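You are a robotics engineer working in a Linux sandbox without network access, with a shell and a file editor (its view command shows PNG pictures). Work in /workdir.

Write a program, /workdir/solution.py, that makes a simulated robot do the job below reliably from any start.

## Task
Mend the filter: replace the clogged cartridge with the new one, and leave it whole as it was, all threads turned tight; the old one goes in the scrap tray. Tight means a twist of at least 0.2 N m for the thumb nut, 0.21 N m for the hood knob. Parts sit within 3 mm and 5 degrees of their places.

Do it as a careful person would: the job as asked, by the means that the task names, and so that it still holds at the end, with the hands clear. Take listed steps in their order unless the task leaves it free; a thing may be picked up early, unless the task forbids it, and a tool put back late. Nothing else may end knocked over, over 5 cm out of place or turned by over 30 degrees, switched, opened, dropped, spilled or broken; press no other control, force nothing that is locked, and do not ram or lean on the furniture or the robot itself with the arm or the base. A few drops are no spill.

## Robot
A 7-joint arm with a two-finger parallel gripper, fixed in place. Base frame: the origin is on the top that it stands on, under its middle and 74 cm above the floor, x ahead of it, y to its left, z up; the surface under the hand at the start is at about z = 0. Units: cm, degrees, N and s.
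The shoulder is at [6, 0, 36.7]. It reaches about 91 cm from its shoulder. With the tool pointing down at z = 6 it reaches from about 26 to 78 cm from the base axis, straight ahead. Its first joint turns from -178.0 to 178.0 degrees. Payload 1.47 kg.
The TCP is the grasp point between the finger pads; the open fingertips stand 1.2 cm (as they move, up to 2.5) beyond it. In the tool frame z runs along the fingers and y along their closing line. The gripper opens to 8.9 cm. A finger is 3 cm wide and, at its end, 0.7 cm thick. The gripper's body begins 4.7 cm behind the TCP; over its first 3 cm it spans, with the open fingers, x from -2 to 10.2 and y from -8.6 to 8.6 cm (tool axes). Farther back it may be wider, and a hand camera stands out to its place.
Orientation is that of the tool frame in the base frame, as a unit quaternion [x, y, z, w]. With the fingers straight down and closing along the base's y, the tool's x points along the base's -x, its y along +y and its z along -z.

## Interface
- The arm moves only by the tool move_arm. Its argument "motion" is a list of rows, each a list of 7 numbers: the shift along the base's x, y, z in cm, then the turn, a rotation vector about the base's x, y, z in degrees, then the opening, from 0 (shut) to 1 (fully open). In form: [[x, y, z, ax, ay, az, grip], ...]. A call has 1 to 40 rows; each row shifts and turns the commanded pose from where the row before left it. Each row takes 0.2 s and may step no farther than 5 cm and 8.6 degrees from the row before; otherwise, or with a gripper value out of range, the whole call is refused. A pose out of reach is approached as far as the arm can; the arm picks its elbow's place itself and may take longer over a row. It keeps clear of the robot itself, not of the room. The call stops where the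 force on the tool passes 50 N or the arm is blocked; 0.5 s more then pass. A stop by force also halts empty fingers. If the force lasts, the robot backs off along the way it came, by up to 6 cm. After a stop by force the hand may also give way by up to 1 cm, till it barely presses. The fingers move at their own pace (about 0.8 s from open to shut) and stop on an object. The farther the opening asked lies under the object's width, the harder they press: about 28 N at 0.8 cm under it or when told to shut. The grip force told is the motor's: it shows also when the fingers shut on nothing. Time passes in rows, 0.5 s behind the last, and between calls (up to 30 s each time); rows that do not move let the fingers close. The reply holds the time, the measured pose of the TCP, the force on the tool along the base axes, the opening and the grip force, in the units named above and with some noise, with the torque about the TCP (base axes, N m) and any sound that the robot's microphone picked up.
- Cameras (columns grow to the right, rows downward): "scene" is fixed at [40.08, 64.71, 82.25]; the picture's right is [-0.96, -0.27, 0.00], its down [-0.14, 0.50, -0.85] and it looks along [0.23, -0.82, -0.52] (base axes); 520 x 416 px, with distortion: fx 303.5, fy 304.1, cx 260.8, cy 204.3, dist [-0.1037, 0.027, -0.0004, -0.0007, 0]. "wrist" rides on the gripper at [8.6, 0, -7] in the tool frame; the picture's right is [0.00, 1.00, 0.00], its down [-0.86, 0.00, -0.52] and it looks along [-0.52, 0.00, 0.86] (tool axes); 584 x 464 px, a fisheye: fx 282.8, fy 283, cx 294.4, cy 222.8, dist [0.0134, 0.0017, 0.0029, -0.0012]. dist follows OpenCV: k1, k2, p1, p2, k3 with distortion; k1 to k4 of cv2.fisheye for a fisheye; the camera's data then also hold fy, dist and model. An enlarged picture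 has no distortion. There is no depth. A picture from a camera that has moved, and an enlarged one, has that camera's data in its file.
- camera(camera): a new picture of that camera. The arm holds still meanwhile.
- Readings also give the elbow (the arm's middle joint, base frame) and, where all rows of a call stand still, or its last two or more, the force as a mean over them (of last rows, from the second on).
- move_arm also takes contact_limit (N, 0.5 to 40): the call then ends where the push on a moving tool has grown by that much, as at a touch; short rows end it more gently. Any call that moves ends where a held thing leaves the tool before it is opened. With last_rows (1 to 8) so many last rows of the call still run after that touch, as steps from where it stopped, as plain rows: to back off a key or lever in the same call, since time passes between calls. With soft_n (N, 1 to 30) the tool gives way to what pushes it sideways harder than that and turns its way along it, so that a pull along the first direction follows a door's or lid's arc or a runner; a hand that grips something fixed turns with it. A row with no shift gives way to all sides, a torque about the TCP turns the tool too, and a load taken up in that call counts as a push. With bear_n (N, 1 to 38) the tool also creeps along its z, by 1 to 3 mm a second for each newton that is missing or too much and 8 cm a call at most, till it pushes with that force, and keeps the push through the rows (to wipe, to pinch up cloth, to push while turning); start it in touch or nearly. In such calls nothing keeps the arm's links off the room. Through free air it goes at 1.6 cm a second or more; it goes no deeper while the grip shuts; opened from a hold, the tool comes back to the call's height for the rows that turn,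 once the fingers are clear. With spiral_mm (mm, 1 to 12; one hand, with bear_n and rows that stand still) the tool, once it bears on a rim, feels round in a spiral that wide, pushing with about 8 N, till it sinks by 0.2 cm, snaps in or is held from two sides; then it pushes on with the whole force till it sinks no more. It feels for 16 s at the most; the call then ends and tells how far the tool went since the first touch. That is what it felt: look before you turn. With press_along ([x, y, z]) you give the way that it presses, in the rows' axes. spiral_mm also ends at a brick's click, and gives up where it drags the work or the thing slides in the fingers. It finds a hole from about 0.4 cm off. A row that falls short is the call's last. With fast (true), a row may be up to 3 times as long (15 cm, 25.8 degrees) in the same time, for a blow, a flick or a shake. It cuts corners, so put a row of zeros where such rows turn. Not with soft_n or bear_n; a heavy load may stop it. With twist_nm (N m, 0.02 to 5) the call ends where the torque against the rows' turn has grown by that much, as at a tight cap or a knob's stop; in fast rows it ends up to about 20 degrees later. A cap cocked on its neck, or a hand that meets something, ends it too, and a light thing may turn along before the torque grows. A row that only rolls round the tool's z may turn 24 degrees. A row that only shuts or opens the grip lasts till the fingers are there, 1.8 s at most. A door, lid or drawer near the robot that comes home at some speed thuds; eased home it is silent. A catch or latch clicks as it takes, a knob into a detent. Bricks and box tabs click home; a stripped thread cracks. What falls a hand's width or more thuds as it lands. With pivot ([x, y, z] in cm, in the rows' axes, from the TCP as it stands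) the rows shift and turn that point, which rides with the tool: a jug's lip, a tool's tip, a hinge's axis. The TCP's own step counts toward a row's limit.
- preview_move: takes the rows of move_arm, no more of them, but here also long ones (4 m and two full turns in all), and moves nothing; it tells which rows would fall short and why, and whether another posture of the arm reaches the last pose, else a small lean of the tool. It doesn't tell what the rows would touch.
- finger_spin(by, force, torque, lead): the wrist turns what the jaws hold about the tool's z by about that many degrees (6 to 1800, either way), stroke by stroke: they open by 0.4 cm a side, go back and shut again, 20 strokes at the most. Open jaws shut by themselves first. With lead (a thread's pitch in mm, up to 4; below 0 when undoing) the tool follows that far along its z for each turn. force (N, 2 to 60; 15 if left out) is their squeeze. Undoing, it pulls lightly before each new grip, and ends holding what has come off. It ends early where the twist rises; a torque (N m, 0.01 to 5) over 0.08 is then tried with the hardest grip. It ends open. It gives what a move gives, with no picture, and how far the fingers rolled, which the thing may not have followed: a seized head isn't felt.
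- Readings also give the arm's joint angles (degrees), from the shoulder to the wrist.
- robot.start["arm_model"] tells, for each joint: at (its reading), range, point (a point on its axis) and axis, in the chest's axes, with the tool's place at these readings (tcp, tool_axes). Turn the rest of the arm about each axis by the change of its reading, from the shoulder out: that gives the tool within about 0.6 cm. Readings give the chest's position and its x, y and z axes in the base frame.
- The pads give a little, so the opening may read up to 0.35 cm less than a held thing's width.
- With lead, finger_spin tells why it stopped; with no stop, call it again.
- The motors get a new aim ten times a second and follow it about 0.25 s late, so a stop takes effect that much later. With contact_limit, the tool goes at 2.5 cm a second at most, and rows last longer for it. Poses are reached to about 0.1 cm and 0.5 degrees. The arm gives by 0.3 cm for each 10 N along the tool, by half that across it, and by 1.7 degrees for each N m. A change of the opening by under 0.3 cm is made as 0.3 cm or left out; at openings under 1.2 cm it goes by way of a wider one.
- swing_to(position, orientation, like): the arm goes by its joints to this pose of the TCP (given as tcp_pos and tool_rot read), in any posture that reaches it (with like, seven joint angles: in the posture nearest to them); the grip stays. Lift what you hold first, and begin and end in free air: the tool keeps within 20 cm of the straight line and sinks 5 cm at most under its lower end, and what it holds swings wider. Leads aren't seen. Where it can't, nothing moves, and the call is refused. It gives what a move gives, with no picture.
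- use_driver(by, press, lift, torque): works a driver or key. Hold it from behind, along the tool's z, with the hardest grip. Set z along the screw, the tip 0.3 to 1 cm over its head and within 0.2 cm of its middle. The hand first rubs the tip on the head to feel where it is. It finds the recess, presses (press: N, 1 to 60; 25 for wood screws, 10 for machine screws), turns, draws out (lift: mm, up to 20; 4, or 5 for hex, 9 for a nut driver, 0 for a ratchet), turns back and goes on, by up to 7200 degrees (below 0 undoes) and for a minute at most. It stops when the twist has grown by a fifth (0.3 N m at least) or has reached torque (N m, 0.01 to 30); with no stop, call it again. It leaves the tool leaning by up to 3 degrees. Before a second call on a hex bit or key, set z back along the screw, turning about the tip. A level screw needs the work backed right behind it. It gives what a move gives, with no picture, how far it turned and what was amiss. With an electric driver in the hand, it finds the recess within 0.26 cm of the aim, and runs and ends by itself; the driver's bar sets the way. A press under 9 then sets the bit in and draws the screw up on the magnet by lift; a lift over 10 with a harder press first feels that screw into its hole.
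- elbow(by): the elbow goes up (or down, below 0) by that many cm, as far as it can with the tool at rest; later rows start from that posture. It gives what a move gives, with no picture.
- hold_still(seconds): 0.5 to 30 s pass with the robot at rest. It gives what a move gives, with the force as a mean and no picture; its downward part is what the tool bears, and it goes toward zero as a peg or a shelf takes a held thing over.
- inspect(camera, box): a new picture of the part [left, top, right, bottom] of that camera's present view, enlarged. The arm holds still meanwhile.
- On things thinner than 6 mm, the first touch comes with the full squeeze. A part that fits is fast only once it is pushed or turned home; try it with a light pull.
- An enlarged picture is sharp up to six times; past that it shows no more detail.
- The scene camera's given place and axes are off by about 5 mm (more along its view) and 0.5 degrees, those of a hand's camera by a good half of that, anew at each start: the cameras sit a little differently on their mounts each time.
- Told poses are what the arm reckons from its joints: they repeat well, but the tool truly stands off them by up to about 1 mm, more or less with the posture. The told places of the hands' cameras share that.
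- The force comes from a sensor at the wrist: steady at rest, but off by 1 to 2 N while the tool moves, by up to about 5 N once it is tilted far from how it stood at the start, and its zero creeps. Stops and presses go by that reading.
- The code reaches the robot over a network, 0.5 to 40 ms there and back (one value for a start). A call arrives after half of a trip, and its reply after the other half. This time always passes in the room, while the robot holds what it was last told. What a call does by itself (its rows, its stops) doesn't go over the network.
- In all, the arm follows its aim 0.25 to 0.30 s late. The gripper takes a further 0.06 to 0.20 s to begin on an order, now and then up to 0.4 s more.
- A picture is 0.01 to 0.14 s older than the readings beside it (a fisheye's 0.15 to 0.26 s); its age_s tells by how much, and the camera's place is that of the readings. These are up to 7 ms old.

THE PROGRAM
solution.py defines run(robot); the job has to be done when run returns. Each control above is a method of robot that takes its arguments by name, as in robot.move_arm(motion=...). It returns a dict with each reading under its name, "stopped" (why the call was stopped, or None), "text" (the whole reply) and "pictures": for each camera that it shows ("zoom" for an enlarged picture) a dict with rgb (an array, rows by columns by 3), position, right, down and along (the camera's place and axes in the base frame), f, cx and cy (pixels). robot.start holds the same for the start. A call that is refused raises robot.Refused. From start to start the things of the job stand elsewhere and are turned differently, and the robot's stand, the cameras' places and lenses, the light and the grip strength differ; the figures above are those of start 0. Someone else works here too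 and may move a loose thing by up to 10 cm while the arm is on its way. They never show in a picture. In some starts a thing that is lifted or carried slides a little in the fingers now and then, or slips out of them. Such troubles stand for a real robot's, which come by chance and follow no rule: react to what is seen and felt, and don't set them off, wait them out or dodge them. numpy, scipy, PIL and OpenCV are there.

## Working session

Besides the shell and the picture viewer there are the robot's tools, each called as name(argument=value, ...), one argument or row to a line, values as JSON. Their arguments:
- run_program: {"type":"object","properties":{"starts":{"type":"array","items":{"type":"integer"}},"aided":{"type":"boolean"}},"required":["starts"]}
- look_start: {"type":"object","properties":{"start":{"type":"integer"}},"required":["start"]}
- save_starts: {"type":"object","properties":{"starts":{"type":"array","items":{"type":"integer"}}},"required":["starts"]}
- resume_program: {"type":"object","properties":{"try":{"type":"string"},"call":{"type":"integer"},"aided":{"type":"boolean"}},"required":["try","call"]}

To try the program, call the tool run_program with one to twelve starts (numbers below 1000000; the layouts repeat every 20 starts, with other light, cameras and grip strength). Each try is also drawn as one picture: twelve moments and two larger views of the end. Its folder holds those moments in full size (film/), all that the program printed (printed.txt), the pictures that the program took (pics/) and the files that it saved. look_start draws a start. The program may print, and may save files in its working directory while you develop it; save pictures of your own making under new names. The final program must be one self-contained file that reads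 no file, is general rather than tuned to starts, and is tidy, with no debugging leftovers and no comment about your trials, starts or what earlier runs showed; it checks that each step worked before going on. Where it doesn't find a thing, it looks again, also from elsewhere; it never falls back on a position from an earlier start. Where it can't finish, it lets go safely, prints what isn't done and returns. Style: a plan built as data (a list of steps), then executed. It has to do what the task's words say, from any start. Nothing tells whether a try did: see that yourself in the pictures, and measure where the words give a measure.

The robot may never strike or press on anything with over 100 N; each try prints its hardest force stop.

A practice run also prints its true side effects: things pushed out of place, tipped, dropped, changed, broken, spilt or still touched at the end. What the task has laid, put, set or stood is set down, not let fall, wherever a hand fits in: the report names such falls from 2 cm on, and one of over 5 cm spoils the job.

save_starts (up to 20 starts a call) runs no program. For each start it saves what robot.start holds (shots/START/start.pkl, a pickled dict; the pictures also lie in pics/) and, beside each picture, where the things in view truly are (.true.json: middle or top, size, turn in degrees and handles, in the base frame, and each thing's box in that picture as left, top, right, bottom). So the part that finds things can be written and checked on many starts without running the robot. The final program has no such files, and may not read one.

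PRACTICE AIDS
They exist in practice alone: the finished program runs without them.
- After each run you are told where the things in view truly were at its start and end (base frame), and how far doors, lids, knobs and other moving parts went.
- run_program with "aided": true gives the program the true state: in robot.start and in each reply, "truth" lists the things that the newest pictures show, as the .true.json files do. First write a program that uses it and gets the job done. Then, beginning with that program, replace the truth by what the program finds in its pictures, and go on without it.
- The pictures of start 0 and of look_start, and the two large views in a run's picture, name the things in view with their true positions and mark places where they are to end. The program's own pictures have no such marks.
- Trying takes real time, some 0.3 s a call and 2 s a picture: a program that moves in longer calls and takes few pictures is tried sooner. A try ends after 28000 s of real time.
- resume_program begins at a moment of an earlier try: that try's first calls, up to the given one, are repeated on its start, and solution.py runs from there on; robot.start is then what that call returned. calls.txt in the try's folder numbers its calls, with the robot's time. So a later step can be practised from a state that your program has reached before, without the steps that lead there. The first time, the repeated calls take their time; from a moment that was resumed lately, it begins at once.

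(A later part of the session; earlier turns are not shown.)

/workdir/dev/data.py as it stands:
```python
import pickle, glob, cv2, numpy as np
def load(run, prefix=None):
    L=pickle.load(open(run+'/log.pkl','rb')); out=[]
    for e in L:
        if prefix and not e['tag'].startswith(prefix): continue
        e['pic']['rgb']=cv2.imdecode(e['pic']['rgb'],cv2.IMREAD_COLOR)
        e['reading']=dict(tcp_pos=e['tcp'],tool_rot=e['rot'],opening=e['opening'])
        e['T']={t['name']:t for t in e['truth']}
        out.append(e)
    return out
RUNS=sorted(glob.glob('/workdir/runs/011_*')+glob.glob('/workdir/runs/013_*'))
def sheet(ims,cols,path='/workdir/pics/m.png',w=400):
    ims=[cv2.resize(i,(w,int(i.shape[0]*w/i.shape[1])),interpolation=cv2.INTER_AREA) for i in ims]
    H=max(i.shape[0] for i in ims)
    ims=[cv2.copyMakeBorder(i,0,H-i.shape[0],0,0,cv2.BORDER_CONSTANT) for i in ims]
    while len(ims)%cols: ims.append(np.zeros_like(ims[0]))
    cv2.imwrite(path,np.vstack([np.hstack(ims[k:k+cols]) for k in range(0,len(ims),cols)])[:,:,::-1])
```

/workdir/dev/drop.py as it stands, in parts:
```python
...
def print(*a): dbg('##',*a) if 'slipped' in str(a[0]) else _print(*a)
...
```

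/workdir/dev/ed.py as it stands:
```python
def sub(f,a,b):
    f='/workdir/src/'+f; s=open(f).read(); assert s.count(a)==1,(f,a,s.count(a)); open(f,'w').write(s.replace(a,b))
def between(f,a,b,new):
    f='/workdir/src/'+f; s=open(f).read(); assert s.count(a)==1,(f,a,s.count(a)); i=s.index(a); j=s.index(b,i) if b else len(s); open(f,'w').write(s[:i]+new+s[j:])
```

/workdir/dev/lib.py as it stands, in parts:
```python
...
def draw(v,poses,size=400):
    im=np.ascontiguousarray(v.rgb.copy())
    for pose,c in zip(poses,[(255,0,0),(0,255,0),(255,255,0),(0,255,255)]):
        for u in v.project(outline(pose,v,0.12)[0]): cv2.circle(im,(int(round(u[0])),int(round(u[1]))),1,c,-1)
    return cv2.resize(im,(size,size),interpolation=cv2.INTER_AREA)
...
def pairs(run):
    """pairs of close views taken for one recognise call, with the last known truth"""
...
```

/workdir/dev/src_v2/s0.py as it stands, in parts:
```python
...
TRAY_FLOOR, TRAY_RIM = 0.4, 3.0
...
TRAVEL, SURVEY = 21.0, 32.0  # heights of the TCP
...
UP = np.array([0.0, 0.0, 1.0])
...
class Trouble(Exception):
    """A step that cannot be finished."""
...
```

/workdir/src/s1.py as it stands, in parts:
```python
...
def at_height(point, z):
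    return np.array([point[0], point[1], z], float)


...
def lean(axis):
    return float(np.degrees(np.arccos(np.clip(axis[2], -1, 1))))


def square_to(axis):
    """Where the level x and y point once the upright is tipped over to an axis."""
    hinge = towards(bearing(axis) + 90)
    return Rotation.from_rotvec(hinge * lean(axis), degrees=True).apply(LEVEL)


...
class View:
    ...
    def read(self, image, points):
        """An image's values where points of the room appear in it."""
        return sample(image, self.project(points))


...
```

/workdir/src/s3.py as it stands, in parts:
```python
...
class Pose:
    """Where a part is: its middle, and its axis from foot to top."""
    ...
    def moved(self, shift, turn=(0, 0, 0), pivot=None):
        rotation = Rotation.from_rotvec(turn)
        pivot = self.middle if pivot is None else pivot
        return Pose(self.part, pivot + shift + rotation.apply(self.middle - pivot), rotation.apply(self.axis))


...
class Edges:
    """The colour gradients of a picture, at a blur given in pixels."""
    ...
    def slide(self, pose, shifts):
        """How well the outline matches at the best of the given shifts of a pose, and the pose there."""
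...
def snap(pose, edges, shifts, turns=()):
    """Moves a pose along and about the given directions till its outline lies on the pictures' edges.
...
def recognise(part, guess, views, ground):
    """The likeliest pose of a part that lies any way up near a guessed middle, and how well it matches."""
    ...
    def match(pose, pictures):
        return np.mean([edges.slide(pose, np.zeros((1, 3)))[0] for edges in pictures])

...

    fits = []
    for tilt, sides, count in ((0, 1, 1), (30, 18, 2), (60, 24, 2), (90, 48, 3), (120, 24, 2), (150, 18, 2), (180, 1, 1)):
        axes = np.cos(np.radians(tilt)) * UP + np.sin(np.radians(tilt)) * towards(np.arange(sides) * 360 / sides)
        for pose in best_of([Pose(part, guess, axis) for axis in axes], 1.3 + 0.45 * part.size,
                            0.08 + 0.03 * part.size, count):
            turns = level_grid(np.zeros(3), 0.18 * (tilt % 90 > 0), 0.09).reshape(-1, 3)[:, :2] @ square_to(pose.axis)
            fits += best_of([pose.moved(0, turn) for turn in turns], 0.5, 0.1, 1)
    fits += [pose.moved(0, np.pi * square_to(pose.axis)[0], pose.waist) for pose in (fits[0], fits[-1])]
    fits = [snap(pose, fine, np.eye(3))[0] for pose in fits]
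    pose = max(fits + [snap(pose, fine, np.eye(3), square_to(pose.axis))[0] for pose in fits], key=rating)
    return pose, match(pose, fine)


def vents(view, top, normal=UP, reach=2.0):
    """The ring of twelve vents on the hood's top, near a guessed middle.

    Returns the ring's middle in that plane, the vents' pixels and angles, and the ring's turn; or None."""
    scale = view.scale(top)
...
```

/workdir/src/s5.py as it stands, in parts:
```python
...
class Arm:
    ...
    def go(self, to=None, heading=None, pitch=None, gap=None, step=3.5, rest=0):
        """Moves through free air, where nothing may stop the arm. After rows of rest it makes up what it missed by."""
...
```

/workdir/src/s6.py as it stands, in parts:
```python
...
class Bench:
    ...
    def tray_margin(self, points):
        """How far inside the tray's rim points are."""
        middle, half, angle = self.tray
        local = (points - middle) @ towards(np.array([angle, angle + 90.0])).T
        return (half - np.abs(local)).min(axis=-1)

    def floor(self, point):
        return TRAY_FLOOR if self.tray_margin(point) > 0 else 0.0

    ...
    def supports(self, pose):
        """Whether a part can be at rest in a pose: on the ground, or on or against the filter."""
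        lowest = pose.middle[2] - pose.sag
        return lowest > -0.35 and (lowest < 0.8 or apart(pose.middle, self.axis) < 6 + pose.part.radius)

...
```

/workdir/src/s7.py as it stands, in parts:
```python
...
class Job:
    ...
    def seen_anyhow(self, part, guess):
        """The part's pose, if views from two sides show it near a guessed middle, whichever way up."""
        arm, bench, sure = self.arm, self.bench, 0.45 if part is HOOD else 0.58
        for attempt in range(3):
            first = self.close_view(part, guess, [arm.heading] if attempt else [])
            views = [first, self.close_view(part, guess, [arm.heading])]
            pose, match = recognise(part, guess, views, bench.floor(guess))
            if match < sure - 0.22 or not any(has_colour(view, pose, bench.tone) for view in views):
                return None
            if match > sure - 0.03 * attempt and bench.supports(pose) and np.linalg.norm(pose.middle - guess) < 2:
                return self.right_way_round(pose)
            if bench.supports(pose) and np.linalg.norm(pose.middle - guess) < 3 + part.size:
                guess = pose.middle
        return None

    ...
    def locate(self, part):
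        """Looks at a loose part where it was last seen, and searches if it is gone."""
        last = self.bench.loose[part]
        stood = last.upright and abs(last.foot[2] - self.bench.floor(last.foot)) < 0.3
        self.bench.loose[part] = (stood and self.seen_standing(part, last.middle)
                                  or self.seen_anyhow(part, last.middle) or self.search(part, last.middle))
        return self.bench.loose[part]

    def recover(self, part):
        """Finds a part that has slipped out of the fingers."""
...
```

```bash
cd /workdir; sed -n 331,640p src/s7.py; cat dev/tail.py dev/drop.py
```

```text
        """Puts a fallen part that is now held on a free place, turned as far toward upright as the grasp allows."""
        arm, bench, part = self.arm, self.bench, pose.part
        pitch = min(grasp.pitch + grasp.turn, 70)
        nod = tool_turn(grasp.heading, pitch) * tool_turn(grasp.heading, grasp.pitch).inv()
        held = pose.moved(-grasp.tcp).moved(0, nod.as_rotvec(), BASE)
        lowest = hand_sag(pitch, grasp.width) + 0.1
        height = max(held.sag - held.middle[2], lowest)
        blocked = [self.axis]
        for view in self.lookouts():
            places = [(tcp, heading) for tcp, heading in bench.tilted_places(part, view, height, pitch, grasp.opening)
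                      if apart(blocked, tcp).min() > 8]
            tcp, heading = next((place for place in places[:20] if arm.reaches(*place, pitch)), (None, None))
            if tcp is None:
                continue
            arm.go(at_height(tcp, arm.aim[2]), heading)
            arm.relax(15)
            arm.go(at_height(tcp, TRAVEL), pitch=pitch, rest=2)
            arm.move(at_height(tcp, max(height - 0.8, lowest)), step=0.4, contact_limit=3)
            if arm.tcp[2] < height + 1.2:
                self.let_settle(part, grasp)
                return
            blocked.append(tcp)
        raise Trouble(f"there is no room to turn the {part.name} over")

    def let_settle(self, part, grasp):
        """Lets go of a part that rests on the bench. The disc, on its edge, is drawn back so that it tips onto its foot."""
        arm = self.arm
        if grasp.turn > 150:
            arm.release_moving(grasp.opening + 1, -6 * towards(arm.heading))
        else:
            arm.release(grasp.opening + 1)
        self.bench.loose[part] = Pose.standing(part, at_height(arm.tcp + arm.tool.apply(1.5 * UP), 0))
        arm.rise(TRAVEL)
        arm.go(pitch=0.0)

    # ------------------------------------------------ putting down

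    def set_down(self, part, foot, heading):
        """Lowers the held part till it rests, and lets go. Returns False if something was in the way."""
        arm = self.arm
        tcp, high = foot + part.hold * UP, arm.aim[2]
        arm.go(at_height(tcp, high), heading)
        if arm.move(tcp + 1.5 * UP, step=0.5, contact_limit=6) or not arm.move(tcp - UP, step=0.3, contact_limit=3):
            arm.go(at_height(tcp, high), rest=2)
            return False
        arm.release(part.width + 1.6)
        self.bench.loose[part] = Pose.standing(part, foot)
        arm.go(foot + (part.height + HOVER) * UP)
        return True

    def lookouts(self):
        """Views of the bench from over the filter, one after the other as they are needed."""
        for roll in (0, -80, 80):
            self.over_filter(SURVEY - 2, self.azimuth + np.clip(self.arm.heading - self.azimuth + roll, -90, 90))
            yield self.overview()

    def choose_parking(self, part):
        for view in self.lookouts():
            choice = self.bench.parking(part, view, self.azimuth + (60 if part.pitch else 0))
            if choice:
                return choice
        raise Trouble(f"there is no free place for the {part.name}")

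    def park(self, part, choice):
        for _ in range(4):
            if self.set_down(part, *choice):
                return
            choice = self.choose_parking(part)
        raise Trouble(f"the {part.name} could not be set down")

    def take_off(self, part):
        """Takes the top part off the filter and stands it on the bench."""
        bench = self.bench
        for _ in range(6):
            try:
                choice = self.choose_parking(part)
                self.fetch(part, self.azimuth + np.clip(choice[1] - self.azimuth, -90, 90))
                self.park(part, choice)
                self.locate(part)
            except Slipped:
                self.recover(part)
            pose = bench.loose.get(part)
            if pose and pose.upright and pose.foot[2] < 0.3 and apart(pose.middle, self.axis) > 8.5:
                return
        raise Trouble(f"the {part.name} could not be set aside")

    def tray_spot(self):
        """The place in the tray nearest its middle that the arm reaches with ease."""
        spots = level_grid(self.bench.tray[0], 5, 0.25).reshape(-1, 3)
        spots = spots[self.bench.tray_margin(spots) > OLD.radius + 1.3]
        radius = apart(spots, BASE)
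        strain = np.maximum(REACH[0] + 1.5 - radius, 0) + np.maximum(radius - REACH[1] + 1.5, 0)
        return at_height(spots[np.argmin(10 * strain + apart(spots, self.bench.tray[0]))], TRAY_FLOOR)

    def scrap(self, part):
        """Takes the top part off the filter and stands it in the scrap tray."""
        arm, bench = self.arm, self.bench
        for _ in range(6):
            try:
                if not arm.load:
                    self.over_filter(SURVEY - 2, gap=FULL_OPENING)
                    self.find_tray([self.overview()])
                    self.fetch(part, arm.heading)
                spot = self.tray_spot()
                heading = bench.best_heading(spot + part.hold * UP, part.width + 1.6, part, arm.heading)
                arm.go(at_height(spot, arm.aim[2]), heading, rest=2)
                view = arm.look()
                bench.tray = tray_outline([view], spot) or bench.tray
                if bench.tray_margin(spot) < part.radius + 0.8 or not self.set_down(part, spot, heading):
                    continue
                pose = self.locate(part)
                arm.go(at_height(arm.aim, TRAVEL + 4), rest=2)
                self.find_tray([self.overview()])
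                if bench.tray_margin(pose.middle) > part.radius - 0.5:
                    return
            except Slipped:
                self.recover(part)
        raise Trouble(f"the {part.name} is not in the scrap tray")

    # ------------------------------------------------ putting on

    def in_hand(self, part):
        """Where the held part's foot is from the TCP, and by how much its top leans toward the camera."""
        arm = self.arm
        ahead, side, down = arm.tool.as_matrix().T
        pose = Pose(part, arm.tcp + down * (part.hold - part.height / 2), -down)
        view = arm.zoom(pose.top - pose.axis * min(part.height / 2, 2), part.radius + 1.6)
        arm.go()
        slid, share, _ = fit_shifted(pose.moved(0.3 * down), view, down[None], 0.8)
        if part is HOOD:
            found = fit_vents(slid, view, np.eye(3), [side])
            pose = found[0] if found else pose
            if lean(pose.axis) < 2.2:
                pose = Pose.standing(part, at_height(arm.tcp, pose.foot[2]))
        elif share > 0.4:
            free, better, _ = fit_shifted(slid, view, np.array([ahead, down]), 0.8, [side])
            pose = free if better > share + 0.35 and better > 0.6 else slid
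        tilt = np.degrees(np.arcsin(pose.axis @ ahead))
        return arm.tool.inv().apply(pose.foot - arm.tcp), tilt if abs(tilt) > 1.5 else 0.0

    def lower_onto_rod(self, part, heading):
        """Brings the held part over the rod and lowers it till it rests. Returns how far the TCP is from its foot."""
        arm = self.arm
        arm.go(at_height(self.axis, CARRY + part.hold), heading, rest=2)
        foot, tilt = self.in_hand(part)
        offset = -tool_turn(heading, tilt).apply(foot)
        arm.go(at_height(self.axis, CARRY) + offset, pitch=tilt)
        if not arm.move(at_height(self.axis, part.seat - 0.8) + offset, step=0.5, contact_limit=6):
            raise Trouble(f"the {part.name} met nothing on its way down")
        return offset

    def work_down(self, part, offset, depth):
        """Presses a part that has caught on an edge, feeling for the way in, till its foot is at a depth."""
        arm = self.arm
        for spiral in (None, 3, 5, 5):
            if arm.tcp[2] - offset[2] < depth:
                return True
            arm.grip(part.width, hard=True)
            arm.bear(8, spiral)
            arm.move(at_height(arm.aim, part.seat - 0.8 + offset[2]), step=0.4, contact_limit=3)
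        return arm.tcp[2] - offset[2] < depth

    def put_on(self, part):
        """Puts a loose part on the filter and sees that it is down on its seat, or on the start of its thread."""
        arm, bench = self.arm, self.bench
        depth = part.seat + (1.0 if part.pitch else 0.3)
        for attempt in range(7):
            try:
                if not arm.load:
                    self.fetch(part, self.azimuth + 45 * (-1) ** attempt)
                heading = self.azimuth + (90 if part.pitch else np.clip(arm.heading - self.azimuth, -90, 90))
                offset = self.lower_onto_rod(part, heading)
                if not self.work_down(part, offset, depth):
                    arm.grip(part.width)
                    arm.go(at_height(arm.aim, CARRY + offset[2]), step=1.0)
                    continue
                bench.stack.append(part)
                if part.pitch and not self.screw_on(part):
                    continue
                arm.release(part.width + 1.6)
            except Slipped:
                self.recover(part)
            if part in bench.stack:
                pose = self.seen_on_rod(part)
                if pose and pose.foot[2] < part.seat + 0.3:
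                    return
                if not pose:
                    self.recover(part)
        raise Trouble(f"the {part.name} does not go down to its seat")

    def screw_on(self, part):
        """Runs a part down its thread by half turns. Returns whether it got to where the twist rises."""
        arm = self.arm
        tcp = arm.aim
        for stroke in range(20):
            tcp = at_height(tcp, max(tcp[2] - part.pitch / 2, part.seat + part.hold - 0.05))
            if arm.move(tcp, self.azimuth - 90, twist_nm=0.12) and stroke >= 7:
                return True
            self.wind_back(part, self.azimuth + 90)
            tcp = at_height(self.axis, tcp[2])
        arm.release(part.width + 1.6)
        return False

    def tighten(self, part):
        """Turns a part on in small steps, till the wrist has felt well over the twist asked for three times."""
        arm, felt = self.arm, [0.0] * 3
        for enough in (1.4, 1.3, 1.15):
            zero = arm.twist
            self.grip_on_rod(part, self.azimuth + 80, hard=True)
            while arm.heading > self.azimuth - 80 and sorted(felt)[-3] < 1.4 * part.tight:
                arm.move(heading=arm.heading - 3)
                felt.append(arm.twist - zero)
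            arm.release(part.width + 1.6)
            arm.rise(TRAVEL)
            if sorted(felt)[-3] >= enough * part.tight:
                return
        raise Trouble(f"the {part.name} took only {sorted(felt)[-3]:.2f} N m")

    def hood_error(self, error=None):
        """How far the seated hood is turned from where it was; the label tells that where it is not yet known."""
        arm = self.arm
        if error is None:
            label = label_band([self.label_view() for _ in self.circle(self.axis)], at_height(self.axis, HOOD.seat))
        self.over_filter(HOOD_TOP + HOVER, gap=FULL_OPENING)
        view = arm.zoom(at_height(self.axis, HOOD_TOP), 4)
        found = fit_vents(Pose.standing(HOOD, at_height(self.axis, HOOD.seat)), view, np.eye(3))
        if not found:
            raise Trouble("the hood's vents are not to be seen")
        turn = found[1] - self.vent_turn
        return label_turn(self.label, label, turn) if error is None else error + wrap(turn - error, 30)

    def align_hood(self):
        """Turns the hood so that its label faces as it did."""
        arm, error = self.arm, self.hood_error()
        for attempt in range(6):
            if abs(error) < 2:
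                return
            turn = -np.clip(error, -150, 150)
            self.grip_on_rod(HOOD, self.azimuth - turn / 2 + 4 * attempt)
            arm.move(heading=arm.heading + turn, twist_nm=0.4)
            arm.release(FULL_OPENING)
            error = self.hood_error(error + turn)
        print(f"The hood is left turned by {error:.0f} degrees.")

    # ------------------------------------------------ ending

    def withdraw(self):
        """Sets down whatever is still held and takes the hand clear."""
        arm = self.arm
        if arm.load:
            grasp = self.taken_from
            if apart(arm.aim, grasp.tcp) > 1:
                arm.rise(TRAVEL + 2)
                arm.go(at_height(grasp.tcp, arm.aim[2]), grasp.heading, grasp.pitch)
            arm.move(at_height(arm.aim, grasp.tcp[2]), step=0.4, contact_limit=4)
        arm.release(arm.reading["opening"] + 1.6)
        arm.rise(SURVEY)


PLAN = [
    ("find the filter", Job.find_filter),
    ("find the scrap tray and the new cartridge", Job.survey),
    ("take off the hood knob", Job.take_off, KNOB),
    ("take off the hood", Job.take_off, HOOD),
    ("take off the thumb nut", Job.take_off, NUT),
    ("take off the clamp disc", Job.take_off, DISC),
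    ("put the clogged cartridge in the scrap tray", Job.scrap, OLD),
    ("put on the new cartridge", Job.put_on, NEW),
    ("put on the clamp disc", Job.put_on, DISC),
    ("screw on the thumb nut", Job.put_on, NUT),
    ("tighten the thumb nut", Job.tighten, NUT),
    ("put on the hood", Job.put_on, HOOD),
    ("turn the hood as it was", Job.align_hood),
    ("screw on the hood knob", Job.put_on, KNOB),
    ("tighten the hood knob", Job.tighten, KNOB),
]


def run(robot):
    job = Job(robot)
    for number, (name, step, *arguments) in enumerate(PLAN):
        try:
            step(job, *arguments)
        except (Trouble, Slipped, robot.Refused) as reason:
            print(f"Stopped: {str(reason) or 'a part slipped'}. Not done: " + "; ".join(rest[0] for rest in PLAN[number:]))
            break
        print("Done:", name)
    try:
        job.withdraw()
    except (Trouble, Slipped, robot.Refused):
        print("The hand could not be taken clear.")

# ======== dev tail
import pickle as _pk, builtins as _b, traceback as _tb, time as _t
np.set_printoptions(suppress=True)
_f=open('dbg.txt','w'); _REC=[]
def dbg(*a): _b.print(*a,file=_f,flush=True)
def print(*a):
    dbg('##',*a)
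    if not str(a[0]).startswith('Done'): _b.print(*a)
def _pack(r):
    r=dict(r)
    if r.get('pictures'): r['pictures']={k:{**p,'rgb':cv2.imencode('.png',p['rgb'])[1]} for k,p in r['pictures'].items()}
    return r
def _fmt(x):
    if isinstance(x,Pose): return '%s@%s lean %.0f/%.0f'%(x.part.name[-6:],np.round(x.foot,2),lean(x.axis),bearing(x.axis))
    if isinstance(x,Grasp): return 'grasp %s h%.0f w%.1f p%.0f turn%.0f'%(np.round(x.tcp,1),x.heading,x.width,x.pitch,x.turn)
    if isinstance(x,Part): return x.name
    if isinstance(x,np.ndarray): return str(np.round(x,2)) if x.size<8 else 'arr'
    if isinstance(x,(float,np.floating)): return '%.2f'%x
    if isinstance(x,(tuple,list)): return '('+', '.join(map(_fmt,x))+')'
    if isinstance(x,(View,Edges,Job,Arm,Bench)) or callable(x): return '.'
    return str(x)[:60]
_depth=[0]
def _trace(fn):
    def g(*a,**k):
        dbg('  '*_depth[0]+'>',fn.__name__,*[_fmt(x) for x in a if _fmt(x)!='.']); _depth[0]+=1
        try: r=fn(*a,**k)
        finally: _depth[0]-=1
        if r is not None: dbg('  '*_depth[0]+'<',fn.__name__,_fmt(r))
        return r
    g.__name__=fn.__name__
    return g
def _brief(fn):
    def g(*a,**k):
        r=fn(*a,**k); dbg('  '*_depth[0]+'=',fn.__name__,_fmt(r)); return r
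    return g
for _n in 'fit_shifted recognise fit_vents calibrate colour_spots tray_outline has_colour label_turn hood_guesses'.split(): globals()[_n]=_brief(globals()[_n])
Bench.parking=_brief(Bench.parking)
for _n,_v in list(vars(Job).items()):
    if callable(_v) and _n not in ('__init__','circle','overview','label_view','surroundings','lookouts','travel','over_filter','wind_back'): setattr(Job,_n,_trace(_v))
class _Rob:
    def __init__(s,r): s._r=r; s.start=r.start; s.Refused=r.Refused; _REC.append(('start',{},_pack(r.start))); s.n=0
    def __getattr__(s,name):
        fn=getattr(s._r,name)
        def call(**k):
            s.n+=1
            try: r=fn(**k)
            except s.Refused as e: _REC.append((name,k,str(e))); dbg('REFUSED',name,e); raise
            _REC.append((name,k,_pack(r)))
            if name in ('move_arm','swing_to'):
                x=Rotation.from_quat(r['tool_rot']).apply([1,0,0])
                heard=[l for l in r['text'].split('\n') if 'heard' in l or 'short' in l]
                dbg('  '*_depth[0]+'.',s.n,'t%.0f'%r['clock'],r['tcp_pos'],'h%.0f p%.1f'%(bearing(x),90-lean(x)),'F',r['wrist_force'],'Tz',r['wrist_torque'][2],'o',r['opening'],r['finger_force'],*[f'{a}={b}' for a,b in k.items() if a not in('motion','position','orientation','like')],(r['stopped'] or '')[:50],*[h[:80] for h in heard])
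            elif name=='preview_move': dbg('  '*_depth[0]+'.',s.n,name,r['text'][:90])
            elif name!='hold_still': dbg('  '*_depth[0]+'.',s.n,name)
            if r.get('truth') and r.get('pictures'):
                for t in r['truth']:
                    if 'tilt' in t and t['name']!='leaflet':
                        key=(t['centre'],t['tilt'])
                        if _T.get(t['name'])!=key: dbg('  '*_depth[0]+'   TRUTH',t['name'],t['centre'],'yaw',t['yaw'],'tilt',t['tilt'])
                        _T[t['name']]=key
            return r
        return call
_T={}; _V=[]
_zoom=Arm.zoom
def _z(self,point,radius):
    import sys
    v=_zoom(self,point,radius); fr=sys._getframe(1); who=fr.f_code.co_name; job=fr.f_locals.get('self'); part=fr.f_locals.get('part')
    _V.append(dict(who=who,part=part and part.name,call=len(_REC)-1,level=self.level,mount=self.mount,hand=(v.tcp,v.tool.as_quat(),v.opening),point=point,axis=job.bench.axis if getattr(job,'bench',None) else None,tone=job.bench.tone if getattr(job,'bench',None) else None))
    return v
Arm.zoom=_z
_run=run
def run(robot):
    rob=_Rob(robot)
    try: _run(rob)
    except Exception: _b.print(_tb.format_exc()[-900:]); dbg(_tb.format_exc())
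    finally: _pk.dump(_REC,open('rec.pkl','wb')); _pk.dump(_V,open('zooms.pkl','wb'))

# ======== dev: deliberate drops to practise the recovery
def _drop(job,part,rng):
    arm,bench=job.arm,job.bench
    try:
        job.fetch(part,arm.heading)
        to=job.axis+rng.uniform(3,13)*towards(bearing(arm.aim-job.axis)+rng.uniform(-40,40))
        low=3 if part.height>3 else 8
        arm.go(at_height(to,CARRY+part.hold)); arm.go(pitch=float(np.clip(rng.normal(0,18),-30,45)))
        if part.height>3 and apart(to,job.axis)>9: arm.go(at_height(to,rng.uniform(6,14)+part.hold))
        arm.release(FULL_OPENING); arm.wait(1); arm.rise(TRAVEL); arm.go(pitch=0.0)
    except Slipped: pass
    job.recover(part)
    for _ in range(4):
        try:
            c=job.choose_parking(part); job.fetch(part,arm.heading); job.park(part,c); return job.locate(part)
        except Slipped: job.recover(part)
def _drops(job):
    rng=np.random.default_rng(int(abs(job.axis[0]*1e4))%100000)
    for part in DROPS:
        t0=job.arm.reading['clock']; dbg('@@ drop',part.name)
        try: p=_drop(job,part,rng); print('ok',part.name.split()[-1],round(job.arm.reading['clock']-t0),end=None) if 0 else dbg('@@ ok',part.name,round(job.arm.reading['clock']-t0))
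        except Trouble as e:
            print('FAILED',part.name,e); dbg('@@ FAILED',part.name,e)
            job.withdraw(); job.arm.go(pitch=0.0)
_print=print
def print(*a): dbg('##',*a) if 'slipped' in str(a[0]) else _print(*a)
DROPS=[NUT,DISC,KNOB,NEW,HOOD]
PLAN=PLAN[:6]+[('drops',_drops)]
```

```bash
cd /workdir; cat dev/a7.py; cat dev/lib.py | head -80; cat dev/fl.py dev/sm.py
```

```text
exec(open('dev/lib.py').read())
import sys,time
from multiprocessing import Pool
cv2.setNumThreads(1)
def one(run):
    out=[];seen=[]
    for i,(part,guess,V,T,tone) in enumerate(pairs(run)):
        if not T or np.linalg.norm(np.array(T['centre'])-guess)>4.5: continue
        if any(p is part and np.linalg.norm(g-guess)<1.0 for p,g in seen): continue
        seen.append((part,guess))
        t=time.process_time(); p,m=recognise(part,guess,V,0.0)
        out.append('%s %2d %-9s err %4.2f lean %3.0f/%3s low %5.2f m %.2f %s t%.1f'%(run[4:],i,part.name.split()[-1],np.linalg.norm(p.middle-T['centre']),lean(p.axis),T['tilt'],p.middle[2]-p.sag,m,''.join('c' if has_colour(v,p,tone) else '-' for v in V),time.process_time()-t))
    return out
R=sum(Pool(2).map(one,sys.argv[1:]),[]); print(len(R)); print("\n".join(r for r in R if float(r.split("err")[1].split()[0])>0.3 or float(r.split(" m ")[1].split()[0])<0.62 or abs(float(r.split("lean")[1].split("/")[0])-float(r.split("/")[1].split()[0]))%180>8 or ("cart" not in r and "hood" not in r and abs(float(r.split("lean")[1].split("/")[0])-float(r.split("/")[1].split()[0]))>8)))
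import glob
for _f in sorted(glob.glob('/workdir/src/s*.py')): exec(compile(open(_f).read(),_f,'exec'))
exec(open('/workdir/dev/data.py').read())
MOUNTS=pickle.load(open('/workdir/dev/mounts.pkl','rb'))
def mk(e,run): return View(e['pic'],0.0,(np.array(e['tcp']),Rotation.from_quat(e['rot']),e['opening']),MOUNTS[run][:6])
def zooms(run):
    rec=pickle.load(open(f'/workdir/runs/{run}/rec.pkl','rb')); Z=pickle.load(open(f'/workdir/runs/{run}/zooms.pkl','rb'))
    out=[]
    for z in Z:
        r=rec[z['call']][2]; p=dict(r['pictures']['zoom']); p['rgb']=cv2.imdecode(p['rgb'],1)
        v=View(p,z['level'],(z['hand'][0],Rotation.from_quat(z['hand'][1]),z['hand'][2]),z['mount'])
        out.append({**z,'view':v,'truth':{t['name']:t for t in r.get('truth') or []}})
    return out
PARTS={p.name:p for p in (KNOB,HOOD,NUT,DISC,OLD,NEW)}
def draw(v,poses,size=400):
    im=np.ascontiguousarray(v.rgb.copy())
    for pose,c in zip(poses,[(255,0,0),(0,255,0),(255,255,0),(0,255,255)]):
        for u in v.project(outline(pose,v,0.12)[0]): cv2.circle(im,(int(round(u[0])),int(round(u[1]))),1,c,-1)
    return cv2.resize(im,(size,size),interpolation=cv2.INTER_AREA)
def bench_of(run,upto=10**9):
    rec=pickle.load(open(f'/workdir/runs/{run}/rec.pkl','rb')); Z=pickle.load(open(f'/workdir/runs/{run}/zooms.pkl','rb'))
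    z=[z for z in Z if z['axis'] is not None][0]; b=Bench(z['axis']); views=[]
    for n,(name,k,r) in enumerate(rec[:upto]):
        if isinstance(r,dict) and 'tcp_pos' in r: last=r
        if name=='camera' and n!=1:
            p=dict(r['pictures'][k['camera']]); p['rgb']=cv2.imdecode(p['rgb'],1)
            v=View(p,z['level']) if k['camera']=='scene' else View(p,z['level'],(np.array(last['tcp_pos'])-z['level']*UP,Rotation.from_quat(last['tool_rot']),last['opening']),z['mount'])
            b.note(v); views.append(v)
    b.tray=tray_outline(views[1:4],b.axis)
    return b,views
def pairs(run):
    """pairs of close views taken for one recognise call, with the last known truth"""
    Z=zooms(run); T={}; out=[]
    for a,b in zip(Z,Z[1:]):
        T.update(a['truth'])
        if a['who']==b['who']=='close_view' and a['part']==b['part'] and np.allclose(a['point'],b['point']) and abs(wrap(bearing(a['view'].tool.apply([1,0,0]))-bearing(b['view'].tool.apply([1,0,0]))))>70:
            out.append((PARTS[a['part']],a['point'],[a['view'],b['view']],{**T,**b['truth']}.get(a['part']),a['tone']))
    return out
import sys,re,glob
for d in sorted(glob.glob(f'/workdir/runs/{sys.argv[1]}_start*')):
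    T={}; out=[]
    for l in open(d+'/dbg.txt'):
        l=l.strip()
        m=re.match(r'TRUTH (.*?) (\[.*)',l)
        if m: T[m[1]]=re.sub(r' yaw \S+','',m[2])
        if l.startswith('@@ drop'): cur=l[8:]; first=None; n=0; turns=0; moves=0; last=''; bad=0
        if l.startswith('> recover') and out is not None: pass
        if l.startswith('= colour_spots') and 'cur' in dir() and first is None: first=T.get(cur)
        if l.startswith('> turn_over'): turns+=1
        if l.startswith('< reach_for False') and 'cur' in dir(): bad+=1
        if l.startswith('. ') and 'stopped' in l: last=l
        if l.startswith('@@ ok') or l.startswith('@@ FAILED'):
            print(d[-2:],l[3:].replace(' the '+cur,'')[:52].ljust(52),'first',first,'| last',T.get(cur),'| turns',turns,'bad',bad)
            if 'stopped' in l: print('       ',last[:150])
    del cur
import sys,re,glob,numpy as np
for d in sorted(glob.glob(f'/workdir/runs/{sys.argv[1]}_start*')):
    L=[l.rstrip() for l in open(d+'/dbg.txt')]; out=[]; cur=None; last=0
    for i,l in enumerate(L):
        s=l.strip()
        if s.startswith('## Done: screw on'): cur=[]; continue
        if cur is not None and s.startswith('. '):
            m=re.search(r'Tz (\S+)',s)
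            if m: cur.append(float(m[1]))
        if cur is not None and s.startswith('## '):
            out.append('T%s'%(np.sort(cur)[-3:].round(2).tolist())); cur=None
        if s.startswith('. ') and re.search(r'passed its|blocked',s) : out.append('\n     '+s[:170])
        if 'REFUSED' in s or 'Traceback' in s or 'Stopped' in s: out.append('\n     '+s[:170])
        if s.startswith('< seen_on_rod'): last=s
    n=lambda w: sum(w in l for l in L)
    print(d.split('/')[-1],'slips',n('slipped'),'search',n('> search'),'spiral',n('spiral_mm'),'bear',n('bear_n'),'heard',n('heard'),*out)
```

```bash
cd /workdir; cat > dev/c1.py <<'EOF'
exec(open('dev/lib.py').read())
part,guess,V,T,tone=pairs('030_start39')[14]
print(T['centre'],T['tilt'],guess)
p,m=recognise(part,guess,V,0.0); print(p.middle,lean(p.axis),m)
fine=[Edges(v) for v in V]
q=snap(Pose(part,np.array(T['centre']),-UP),fine,np.eye(3))[0]
print(q.middle,[e.slide(q,np.zeros((1,3)))[0] for e in fine],[e.slide(p,np.zeros((1,3)))[0] for e in fine])
cv2.imwrite('/tmp/a.png',np.hstack([draw(v,[p,q],500) for v in V])[...,::-1])
EOF
python3 dev/c1.py
```

```text
[28.3, -6.2, 0.7] 180 [30.54700468 -4.19164952  2.7       ]
[28.43625902 -6.20992686  0.3261335 ] 4.573804506003242 0.9698230928076055
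[28.40401539 -6.20942545  0.71533533] [0.9707213747516833, 0.8084824547173861] [0.9562857072609692, 0.9833604783542418]
```

View /tmp/a.png

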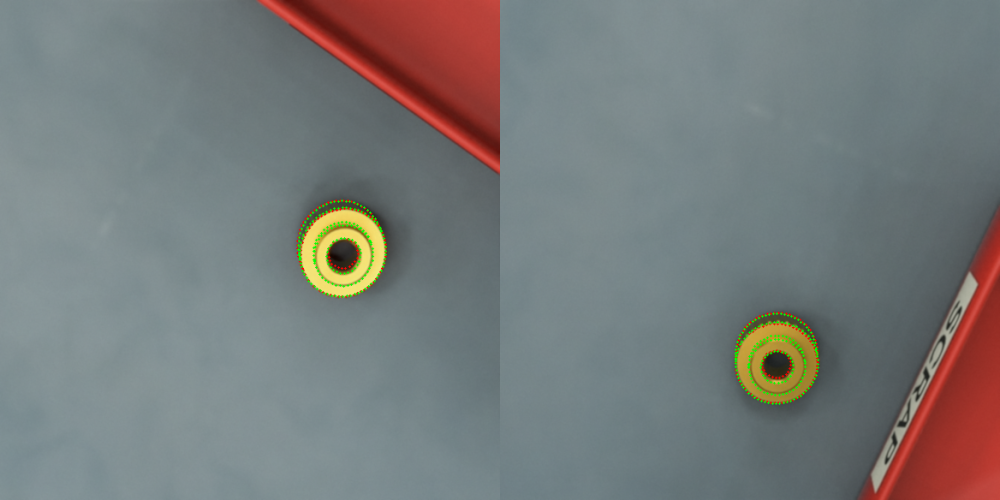

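```bash
cd /workdir; cp -r src dev/src_v3; cat > /tmp/e.py <<'EOF'
exec(open('dev/ed.py').read())
sub('s3.py','''    fits += [pose.moved(0, np.pi * square_to(pose.axis)[0], pose.waist) for pose in (fits[0], fits[-1])]
    fits = [snap(pose, fine, np.eye(3))[0] for pose in fits]
    pose = max(fits + [snap(pose, fine, np.eye(3), square_to(pose.axis))[0] for pose in fits], key=rating)
    return pose, match(pose, fine)
''','''    fits = [snap(pose, fine, np.eye(3))[0] for pose in fits]
    fits += [snap(pose, fine, np.eye(3), square_to(pose.axis))[0] for pose in fits]
    waist = max(fits, key=lambda pose: match(pose, fine)).waist
    for axis in (UP, -UP):
        flat = Pose(part, waist, axis)
        fits.append(snap(flat.moved(waist - flat.waist), fine, np.eye(3))[0])
    pose = max(fits, key=rating)
    return pose, match(pose, fine)
''')
sub('s7.py','''            if bench.supports(pose) and np.linalg.norm(pose.middle - guess) < 3 + part.size:
''','''            if pose.middle[2] > 0 and np.linalg.norm(pose.middle - guess) < 3 + part.size:
''')
EOF
python3 /tmp/e.py; python3 dev/c1.py; time python3 dev/a7.py $(cd runs; ls -d 030_*)
```

```text
[28.3, -6.2, 0.7] 180 [30.54700468 -4.19164952  2.7       ]
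[28.4064943  -6.21026075  0.71320514] 180.0 0.8901219002165275
[28.40401539 -6.20942545  0.71533533] [0.9707213747516833, 0.8084824547173861] [0.9712438908202957, 0.8089999096127591]
104
start32  7 nut       err 7.06 lean  59/180 low  0.99 m 0.29 -- t5.6
start32 12 nut       err 6.21 lean 130/180 low  1.30 m 0.14 -- t5.8
start32 17 nut       err 6.06 lean  49/180 low  1.32 m 0.28 -- t5.7
start33  0 cartridge err 0.13 lean 179/  0 low -0.08 m 0.96 cc t6.3
start33 19 disc      err 0.23 lean   0/180 low  0.18 m 0.16 cc t6.5
start33 69 cartridge err 0.22 lean   1/180 low -0.12 m 0.76 cc t6.6
start33 70 hood      err 0.25 lean  91/ 90 low -0.05 m 0.60 cc t8.9
start34 55 hood      err 0.24 lean  89/ 90 low  0.06 m 0.59 -c t10.0
start35  5 knob      err 0.07 lean  90/ 90 low -0.02 m 0.60 cc t6.6
start36 22 nut       err 3.21 lean 164/180 low  2.54 m 0.19 -c t5.5
start36 30 nut       err 4.83 lean  93/180 low  2.98 m 0.12 -- t5.3
start36 35 nut       err 3.62 lean  50/180 low  3.01 m 0.09 c- t5.8
start36 44 knob      err 3.34 lean  90/  0 low -0.03 m 0.68 cc t6.9
start36 52 knob      err 3.33 lean  91/  0 low -0.04 m 0.67 cc t6.9
start36 77 hood      err 4.04 lean  52/  0 low -0.05 m 0.11 -- t9.9
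start37  4 nut       err 5.33 lean  38/180 low  4.47 m 0.17 -c t4.5
start37  9 nut       err 2.12 lean  73/180 low -0.25 m 0.15 -- t5.5
start37 26 disc      err 0.13 lean   2/180 low -0.20 m 0.34 cc t4.7
start37 35 disc      err 0.11 lean 180/180 low -0.10 m 0.59 c- t5.1
start37 65 hood      err 0.18 lean  90/ 90 low  0.04 m 0.61 cc t8.1
start37 68 hood      err 0.39 lean  91/ 90 low -0.43 m 0.61 -c t9.3
start38 16 disc      err 4.58 lean 179/125 low  4.03 m 0.37 c- t5.3
start38 17 disc      err 4.83 lean 123/125 low  3.20 m 0.61 c- t5.3
start38 25 knob      err 0.14 lean  88/ 90 low -0.05 m 0.57 cc t6.3
start38 38 knob      err 0.13 lean  90/ 90 low -0.04 m 0.60 cc t6.9
start39  4 nut       err 2.26 lean  90/180 low -0.41 m 0.16 -- t5.8
start39 41 nut       err 5.86 lean  90/180 low  2.54 m 0.49 -- t4.6
start39 80 hood      err 0.59 lean  20/ 18 low  3.45 m 0.38 cc t10.5
start39 81 hood      err 0.11 lean 162/ 18 low  3.07 m 0.63 cc t10.1
real	6m10.790s
user	11m21.621s
sys	0m2.298s
```

```bash
cd /workdir; cat > /tmp/e.py <<'EOF'
exec(open('dev/ed.py').read())
sub('s7.py','''                if bench.tray_margin(pose.middle) > part.radius - 0.5:
                    return
            except Slipped:
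                self.recover(part)
        raise Trouble(f"the {part.name} is not in the scrap tray")
''','''                if bench.in_tray(part):
                    return
            except Slipped:
                self.recover(part)
            except Trouble:
                if arm.load or not bench.in_tray(part):
                    raise
                return
        raise Trouble(f"the {part.name} is not in the scrap tray")
''')
sub('s7.py','''                pose = self.locate(part)
                arm.go(at_height(arm.aim, TRAVEL + 4), rest=2)
''','''                self.locate(part)
                arm.go(at_height(arm.aim, TRAVEL + 4), rest=2)
''')
sub('s6.py','''    def floor(self, point):
''','''    def in_tray(self, part):
        pose = self.loose.get(part)
        return pose is not None and self.tray_margin(pose.middle) > part.radius - 0.5 and pose.middle[2] < TRAY_RIM + 1

    def floor(self, point):
''')
EOF
python3 /tmp/e.py; dev/mk.sh dev/tail.py
```

```text
(no output)
```

run_program(
  starts=[40,41,42,43,44,45,46,47,48,49,50,51],
  aided=true,
)

```text
start 40: the program ran to its end; ended at 861 s after 573 calls; force stops 0; side effects: none; picture: runs/032_start40/film.png
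truly, at the start (base frame, cm): new cartridge middle [56.0, -16.3, 2.8], turned 97.0 degrees; filter hood middle [46.0, -12.0, 7.6], turned 180.0 degrees; hood knob middle [46.0, -12.0, 13.1], turned 180.0 degrees; scrap top [29.5, -10.5, 0.4], turned 180.0 degrees
truly, at the end (base frame, cm): filter hood middle [46.0, -12.0, 7.6], turned 180.0 degrees; hood knob middle [46.0, -12.0, 13.1], turned 54.0 degrees; clogged cartridge middle [29.1, -10.3, 3.2], turned -169.0 degrees; scrap top [29.5, -10.5, 0.4], turned 180.0 degrees; scrap tray middle [29.5, -10.5, 1.5], turned 180.0 degrees; leaflet middle [20.7, -29.2, 13.3], turned -177.0 degrees

start 41: the program ran to its end; ended at 892 s after 583 calls; force stops 0; side effects: none; picture: runs/032_start41/film.png
truly, at the start (base frame, cm): new cartridge middle [54.3, 10.8, 2.8], turned 86.0 degrees; filter hood middle [56.0, -7.0, 7.6], turned 180.0 degrees; hood knob middle [56.0, -7.0, 13.1], turned 180.0 degrees; scrap top [39.5, -5.5, 0.4], turned 180.0 degrees; scrap tray middle [39.5, -5.5, 1.5], turned 180.0 degrees; leaflet middle [19.8, -25.3, 13.3], turned 171.0 degrees
truly, at the end (base frame, cm): filter hood middle [56.0, -7.0, 7.6], turned 179.0 degrees; hood knob middle [56.0, -7.0, 13.1], turned 15.0 degrees; clogged cartridge middle [39.2, -5.4, 3.2], turned -179.0 degrees; scrap top [39.5, -5.5, 0.4], turned 180.0 degrees; scrap tray middle [39.5, -5.5, 1.5], turned 180.0 degrees

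start 42: the program ran to its end; ended at 956 s after 600 calls; force stops 0; side effects: none; picture: runs/032_start42/film.png
truly, at the start (base frame, cm): new cartridge middle [38.6, 13.4, 2.8], turned 55.0 degrees; filter hood middle [41.0, 3.0, 7.6], turned 180.0 degrees; hood knob middle [41.0, 3.0, 13.1], turned 180.0 degrees; scrap top [24.5, 4.5, 0.4], turned 180.0 degrees; leaflet middle [25.1, -27.1, 13.3], turned 163.0 degrees
truly, at the end (base frame, cm): filter hood middle [41.0, 3.0, 7.6], turned 179.0 degrees; hood knob middle [41.0, 3.0, 13.1], turned 62.0 degrees; clogged cartridge middle [27.6, 5.2, 3.2], turned 106.0 degrees; scrap top [24.5, 4.5, 0.4], turned 180.0 degrees; scrap tray middle [24.5, 4.5, 1.5], turned 180.0 degrees; leaflet middle [25.1, -27.1, 13.3], turned 163.0 degrees
The thumb nut slipped out of the fingers; looking for it.

start 43: the program ran to its end; ended at 867 s after 567 calls; force stops 0; side effects: none; picture: runs/032_start43/film.png
truly, at the start (base frame, cm): new cartridge middle [46.7, -7.8, 2.8], turned -89.0 degrees; filter hood middle [41.0, -17.0, 7.6], turned 180.0 degrees; hood knob middle [41.0, -17.0, 13.1], turned 180.0 degrees; scrap top [24.5, -15.5, 0.4], turned 180.0 degrees; scrap tray middle [24.5, -15.5, 1.5], turned 180.0 degrees
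truly, at the end (base frame, cm): filter hood middle [41.0, -17.0, 7.6], turned 180.0 degrees; hood knob middle [41.0, -17.0, 13.1], turned 59.0 degrees; clogged cartridge middle [24.2, -15.3, 3.2], turned -179.0 degrees; scrap top [24.5, -15.5, 0.4], turned 180.0 degrees; scrap tray middle [24.5, -15.5, 1.5], turned 180.0 degrees; leaflet middle [16.2, -34.6, 13.3], turned 179.0 degrees

start 44: the program ran to its end; ended at 900 s after 573 calls; force stops 0; side effects: none; picture: runs/032_start44/film.png
truly, at the start (base frame, cm): new cartridge middle [37.4, -43.1, 2.8], turned -167.0 degrees; filter hood middle [43.1, -33.2, 7.6], turned -45.0 degrees; hood knob middle [43.1, -33.2, 13.1], turned -45.0 degrees; scrap top [53.7, -46.0, 0.4], turned -45.0 degrees
truly, at the end (base frame, cm): filter hood middle [43.1, -33.3, 7.6], turned -45.0 degrees; hood knob middle [43.1, -33.2, 13.1], turned -161.0 degrees; clogged cartridge middle [53.8, -46.4, 3.2], turned -95.0 degrees; scrap top [53.7, -46.0, 0.4], turned -45.0 degrees; scrap tray middle [53.7, -46.0, 1.5], turned -45.0 degrees; leaflet middle [78.6, -42.4, 13.3], turned -44.0 degrees

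start 45: the program ran to its end; ended at 892 s after 575 calls; force stops 0; side effects: none; picture: runs/032_start45/film.png
truly, at the start (base frame, cm): new cartridge middle [60.2, -17.0, 2.8], turned 104.0 degrees; filter hood middle [46.0, -12.0, 7.6], turned -180.0 degrees; hood knob middle [46.0, -12.0, 13.1], turned -180.0 degrees; scrap top [29.5, -10.5, 0.4], turned -180.0 degrees; scrap tray middle [29.5, -10.5, 1.5], turned -180.0 degrees
truly, at the end (base frame, cm): filter hood middle [46.0, -12.0, 7.6], turned 176.0 degrees; hood knob middle [46.0, -12.0, 13.1], turned 85.0 degrees; clogged cartridge middle [29.1, -10.2, 3.2], turned 180.0 degrees; scrap top [29.5, -10.5, 0.4], turned 180.0 degrees; scrap tray middle [29.5, -10.5, 1.5], turned 180.0 degrees

start 46: the program ran to its end; ended at 862 s after 567 calls; force stops 0; side effects: none; picture: runs/032_start46/film.png
truly, at the start (base frame, cm): new cartridge middle [64.0, -16.3, 2.8], turned -172.0 degrees; filter hood middle [46.0, -17.0, 7.6], turned 180.0 degrees; hood knob middle [46.0, -17.0, 13.1], turned 180.0 degrees; scrap top [29.5, -15.5, 0.4], turned 180.0 degrees; scrap tray middle [29.5, -15.5, 1.5], turned 180.0 degrees
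truly, at the end (base frame, cm): filter hood middle [46.0, -17.0, 7.6], turned -180.0 degrees; hood knob middle [46.0, -17.0, 13.1], turned 19.0 degrees; clogged cartridge middle [29.0, -15.4, 3.2], turned -177.0 degrees; scrap top [29.5, -15.5, 0.4], turned 180.0 degrees; scrap tray middle [29.5, -15.5, 1.5], turned 180.0 degrees; leaflet middle [26.7, -48.2, 13.3], turned 169.0 degrees

start 47: the program ran to its end; ended at 901 s after 588 calls; force stops 0; side effects: none; picture: runs/032_start47/film.png
truly, at the start (base frame, cm): new cartridge middle [52.0, 7.3, 2.8], turned -42.0 degrees; filter hood middle [51.0, -12.0, 7.6], turned 180.0 degrees; hood knob middle [51.0, -12.0, 13.1], turned 180.0 degrees; scrap top [34.5, -10.5, 0.4], turned 180.0 degrees; scrap tray middle [34.5, -10.5, 1.5], turned 180.0 degrees; leaflet middle [21.4, -33.9, 13.3], turned -163.0 degrees
truly, at the end (base frame, cm): filter hood middle [51.0, -12.0, 7.6], turned 180.0 degrees; hood knob middle [51.0, -12.0, 13.1], turned -114.0 degrees; clogged cartridge middle [34.2, -10.4, 3.2], turned -175.0 degrees; scrap top [34.5, -10.5, 0.4], turned 180.0 degrees; scrap tray middle [34.5, -10.5, 1.5], turned 180.0 degrees; leaflet middle [21.4, -33.9, 13.3], turned -163.0 degrees

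start 48: the program ran to its end; ended at 883 s after 587 calls; force stops 0; side effects: none; picture: runs/032_start48/film.png
truly, at the start (base frame, cm): new cartridge middle [41.9, 5.5, 2.8], turned -76.0 degrees; filter hood middle [51.0, -7.0, 7.6], turned 180.0 degrees; hood knob middle [51.0, -7.0, 13.1], turned 180.0 degrees; scrap top [34.5, -5.5, 0.4], turned 180.0 degrees
truly, at the end (base frame, cm): filter hood middle [50.9, -7.0, 7.6], turned -179.0 degrees; hood knob middle [51.0, -7.0, 13.1], turned 63.0 degrees; clogged cartridge middle [34.1, -5.4, 3.2], turned 178.0 degrees; scrap top [34.5, -5.5, 0.4], turned 180.0 degrees; scrap tray middle [34.5, -5.5, 1.5], turned 180.0 degrees; leaflet middle [25.1, -31.9, 13.3], turned -174.0 degrees

start 49: the program ran to its end; ended at 992 s after 618 calls; force stops 0; side effects: none; picture: runs/032_start49/film.png
truly, at the start (base frame, cm): new cartridge middle [55.8, -9.0, 2.8], turned 162.0 degrees; filter hood middle [46.0, -12.0, 7.6], turned 180.0 degrees; hood knob middle [46.0, -12.0, 13.1], turned 180.0 degrees; scrap top [29.5, -10.5, 0.4], turned 180.0 degrees; scrap tray middle [29.5, -10.5, 1.5], turned 180.0 degrees; leaflet middle [13.6, -35.4, 13.3], turned 160.0 degrees
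truly, at the end (base frame, cm): filter hood middle [46.0, -12.0, 7.6], turned 180.0 degrees; hood knob middle [46.0, -12.0, 13.1], turned -29.0 degrees; clogged cartridge middle [29.1, -10.2, 3.2], turned -179.0 degrees; scrap top [29.5, -10.5, 0.4], turned 180.0 degrees; scrap tray middle [29.5, -10.5, 1.5], turned 180.0 degrees

start 50: the program ran to its end; ended at 855 s after 577 calls; force stops 0; side effects: none; picture: runs/032_start50/film.png
truly, at the start (base frame, cm): new cartridge middle [59.3, -21.5, 2.8], turned 29.0 degrees; filter hood middle [46.0, -17.0, 7.6], turned -180.0 degrees; hood knob middle [46.0, -17.0, 13.1], turned -180.0 degrees; scrap top [29.5, -15.5, 0.4], turned -180.0 degrees; leaflet middle [22.2, -46.0, 13.3], turned -165.0 degrees; scrap tray middle [29.5, -15.5, 1.5], turned -180.0 degrees
truly, at the end (base frame, cm): filter hood middle [46.0, -17.0, 7.6], turned -180.0 degrees; hood knob middle [46.0, -17.0, 13.1], turned -14.0 degrees; clogged cartridge middle [29.2, -15.3, 3.2], turned -178.0 degrees; scrap top [29.5, -15.5, 0.4], turned -180.0 degrees; scrap tray middle [29.5, -15.5, 1.5], turned -180.0 degrees; leaflet middle [22.2, -46.0, 13.3], turned -165.0 degrees

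start 51: the program ran to its end; ended at 867 s after 566 calls; force stops 0; side effects: none; picture: runs/032_start51/film.png
truly, at the start (base frame, cm): new cartridge middle [63.8, -21.0, 2.8], turned -167.0 degrees; filter hood middle [46.0, -17.0, 7.6], turned 180.0 degrees; hood knob middle [46.0, -17.0, 13.1], turned 180.0 degrees; scrap top [29.5, -15.5, 0.4], turned 180.0 degrees; scrap tray middle [29.5, -15.5, 1.5], turned 180.0 degrees; leaflet middle [14.8, -39.4, 13.3], turned 168.0 degrees
truly, at the end (base frame, cm): filter hood middle [45.9, -17.0, 7.6], turned -179.0 degrees; hood knob middle [46.0, -17.0, 13.1], turned 23.0 degrees; clogged cartridge middle [29.0, -15.4, 3.2], turned -173.0 degrees; scrap top [29.5, -15.5, 0.4], turned 180.0 degrees; scrap tray middle [29.5, -15.5, 1.5], turned 180.0 degrees; leaflet middle [14.8, -39.4, 13.3], turned 168.0 degrees
```

```bash
cd /workdir; python3 dev/sm.py 032; cat runs/032_start45/printed.txt | tail -30; grep -n "align_hood" -A60 runs/032_start45/dbg.txt | grep -v "^\S*\s*\. " | head -50
```

```text
032_start40 slips 0 search 1 spiral 0 bear 1 heard 0 T[0.28, 0.33, 0.33] T[0.35, 0.37, 0.4]
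032_start41 slips 0 search 1 spiral 0 bear 0 heard 0 T[0.27, 0.34, 0.36] T[0.35, 0.36, 0.4]
032_start42 slips 1 search 2 spiral 0 bear 1 heard 0 T[0.27, 0.27, 0.31] T[0.27, 0.33, 0.34]
032_start43 slips 0 search 1 spiral 0 bear 0 heard 0 T[0.26, 0.29, 0.32] T[0.31, 0.33, 0.38]
032_start44 slips 0 search 1 spiral 0 bear 0 heard 0 T[0.31, 0.32, 0.33] T[0.33, 0.37, 0.4]
032_start45 slips 0 search 1 spiral 0 bear 0 heard 0 T[0.29, 0.41, 0.45] T[0.32, 0.4, 0.43]
032_start46 slips 0 search 1 spiral 0 bear 0 heard 0 T[0.29, 0.29, 0.35] T[0.35, 0.37, 0.39]
032_start47 slips 0 search 1 spiral 0 bear 0 heard 0 T[0.33, 0.34, 0.4] T[0.31, 0.36, 0.4]
032_start48 slips 0 search 1 spiral 0 bear 0 heard 0 T[0.27, 0.28, 0.31] T[0.29, 0.39, 0.39]
032_start49 slips 0 search 2 spiral 0 bear 0 heard 0 T[0.27, 0.33, 0.37] T[0.33, 0.35, 0.37]
032_start50 slips 0 search 1 spiral 0 bear 1 heard 0 T[0.33, 0.33, 0.35] T[0.34, 0.4, 0.42]
032_start51 slips 0 search 1 spiral 0 bear 0 heard 0 T[0.28, 0.29, 0.4] T[0.29, 0.34, 0.38]
```

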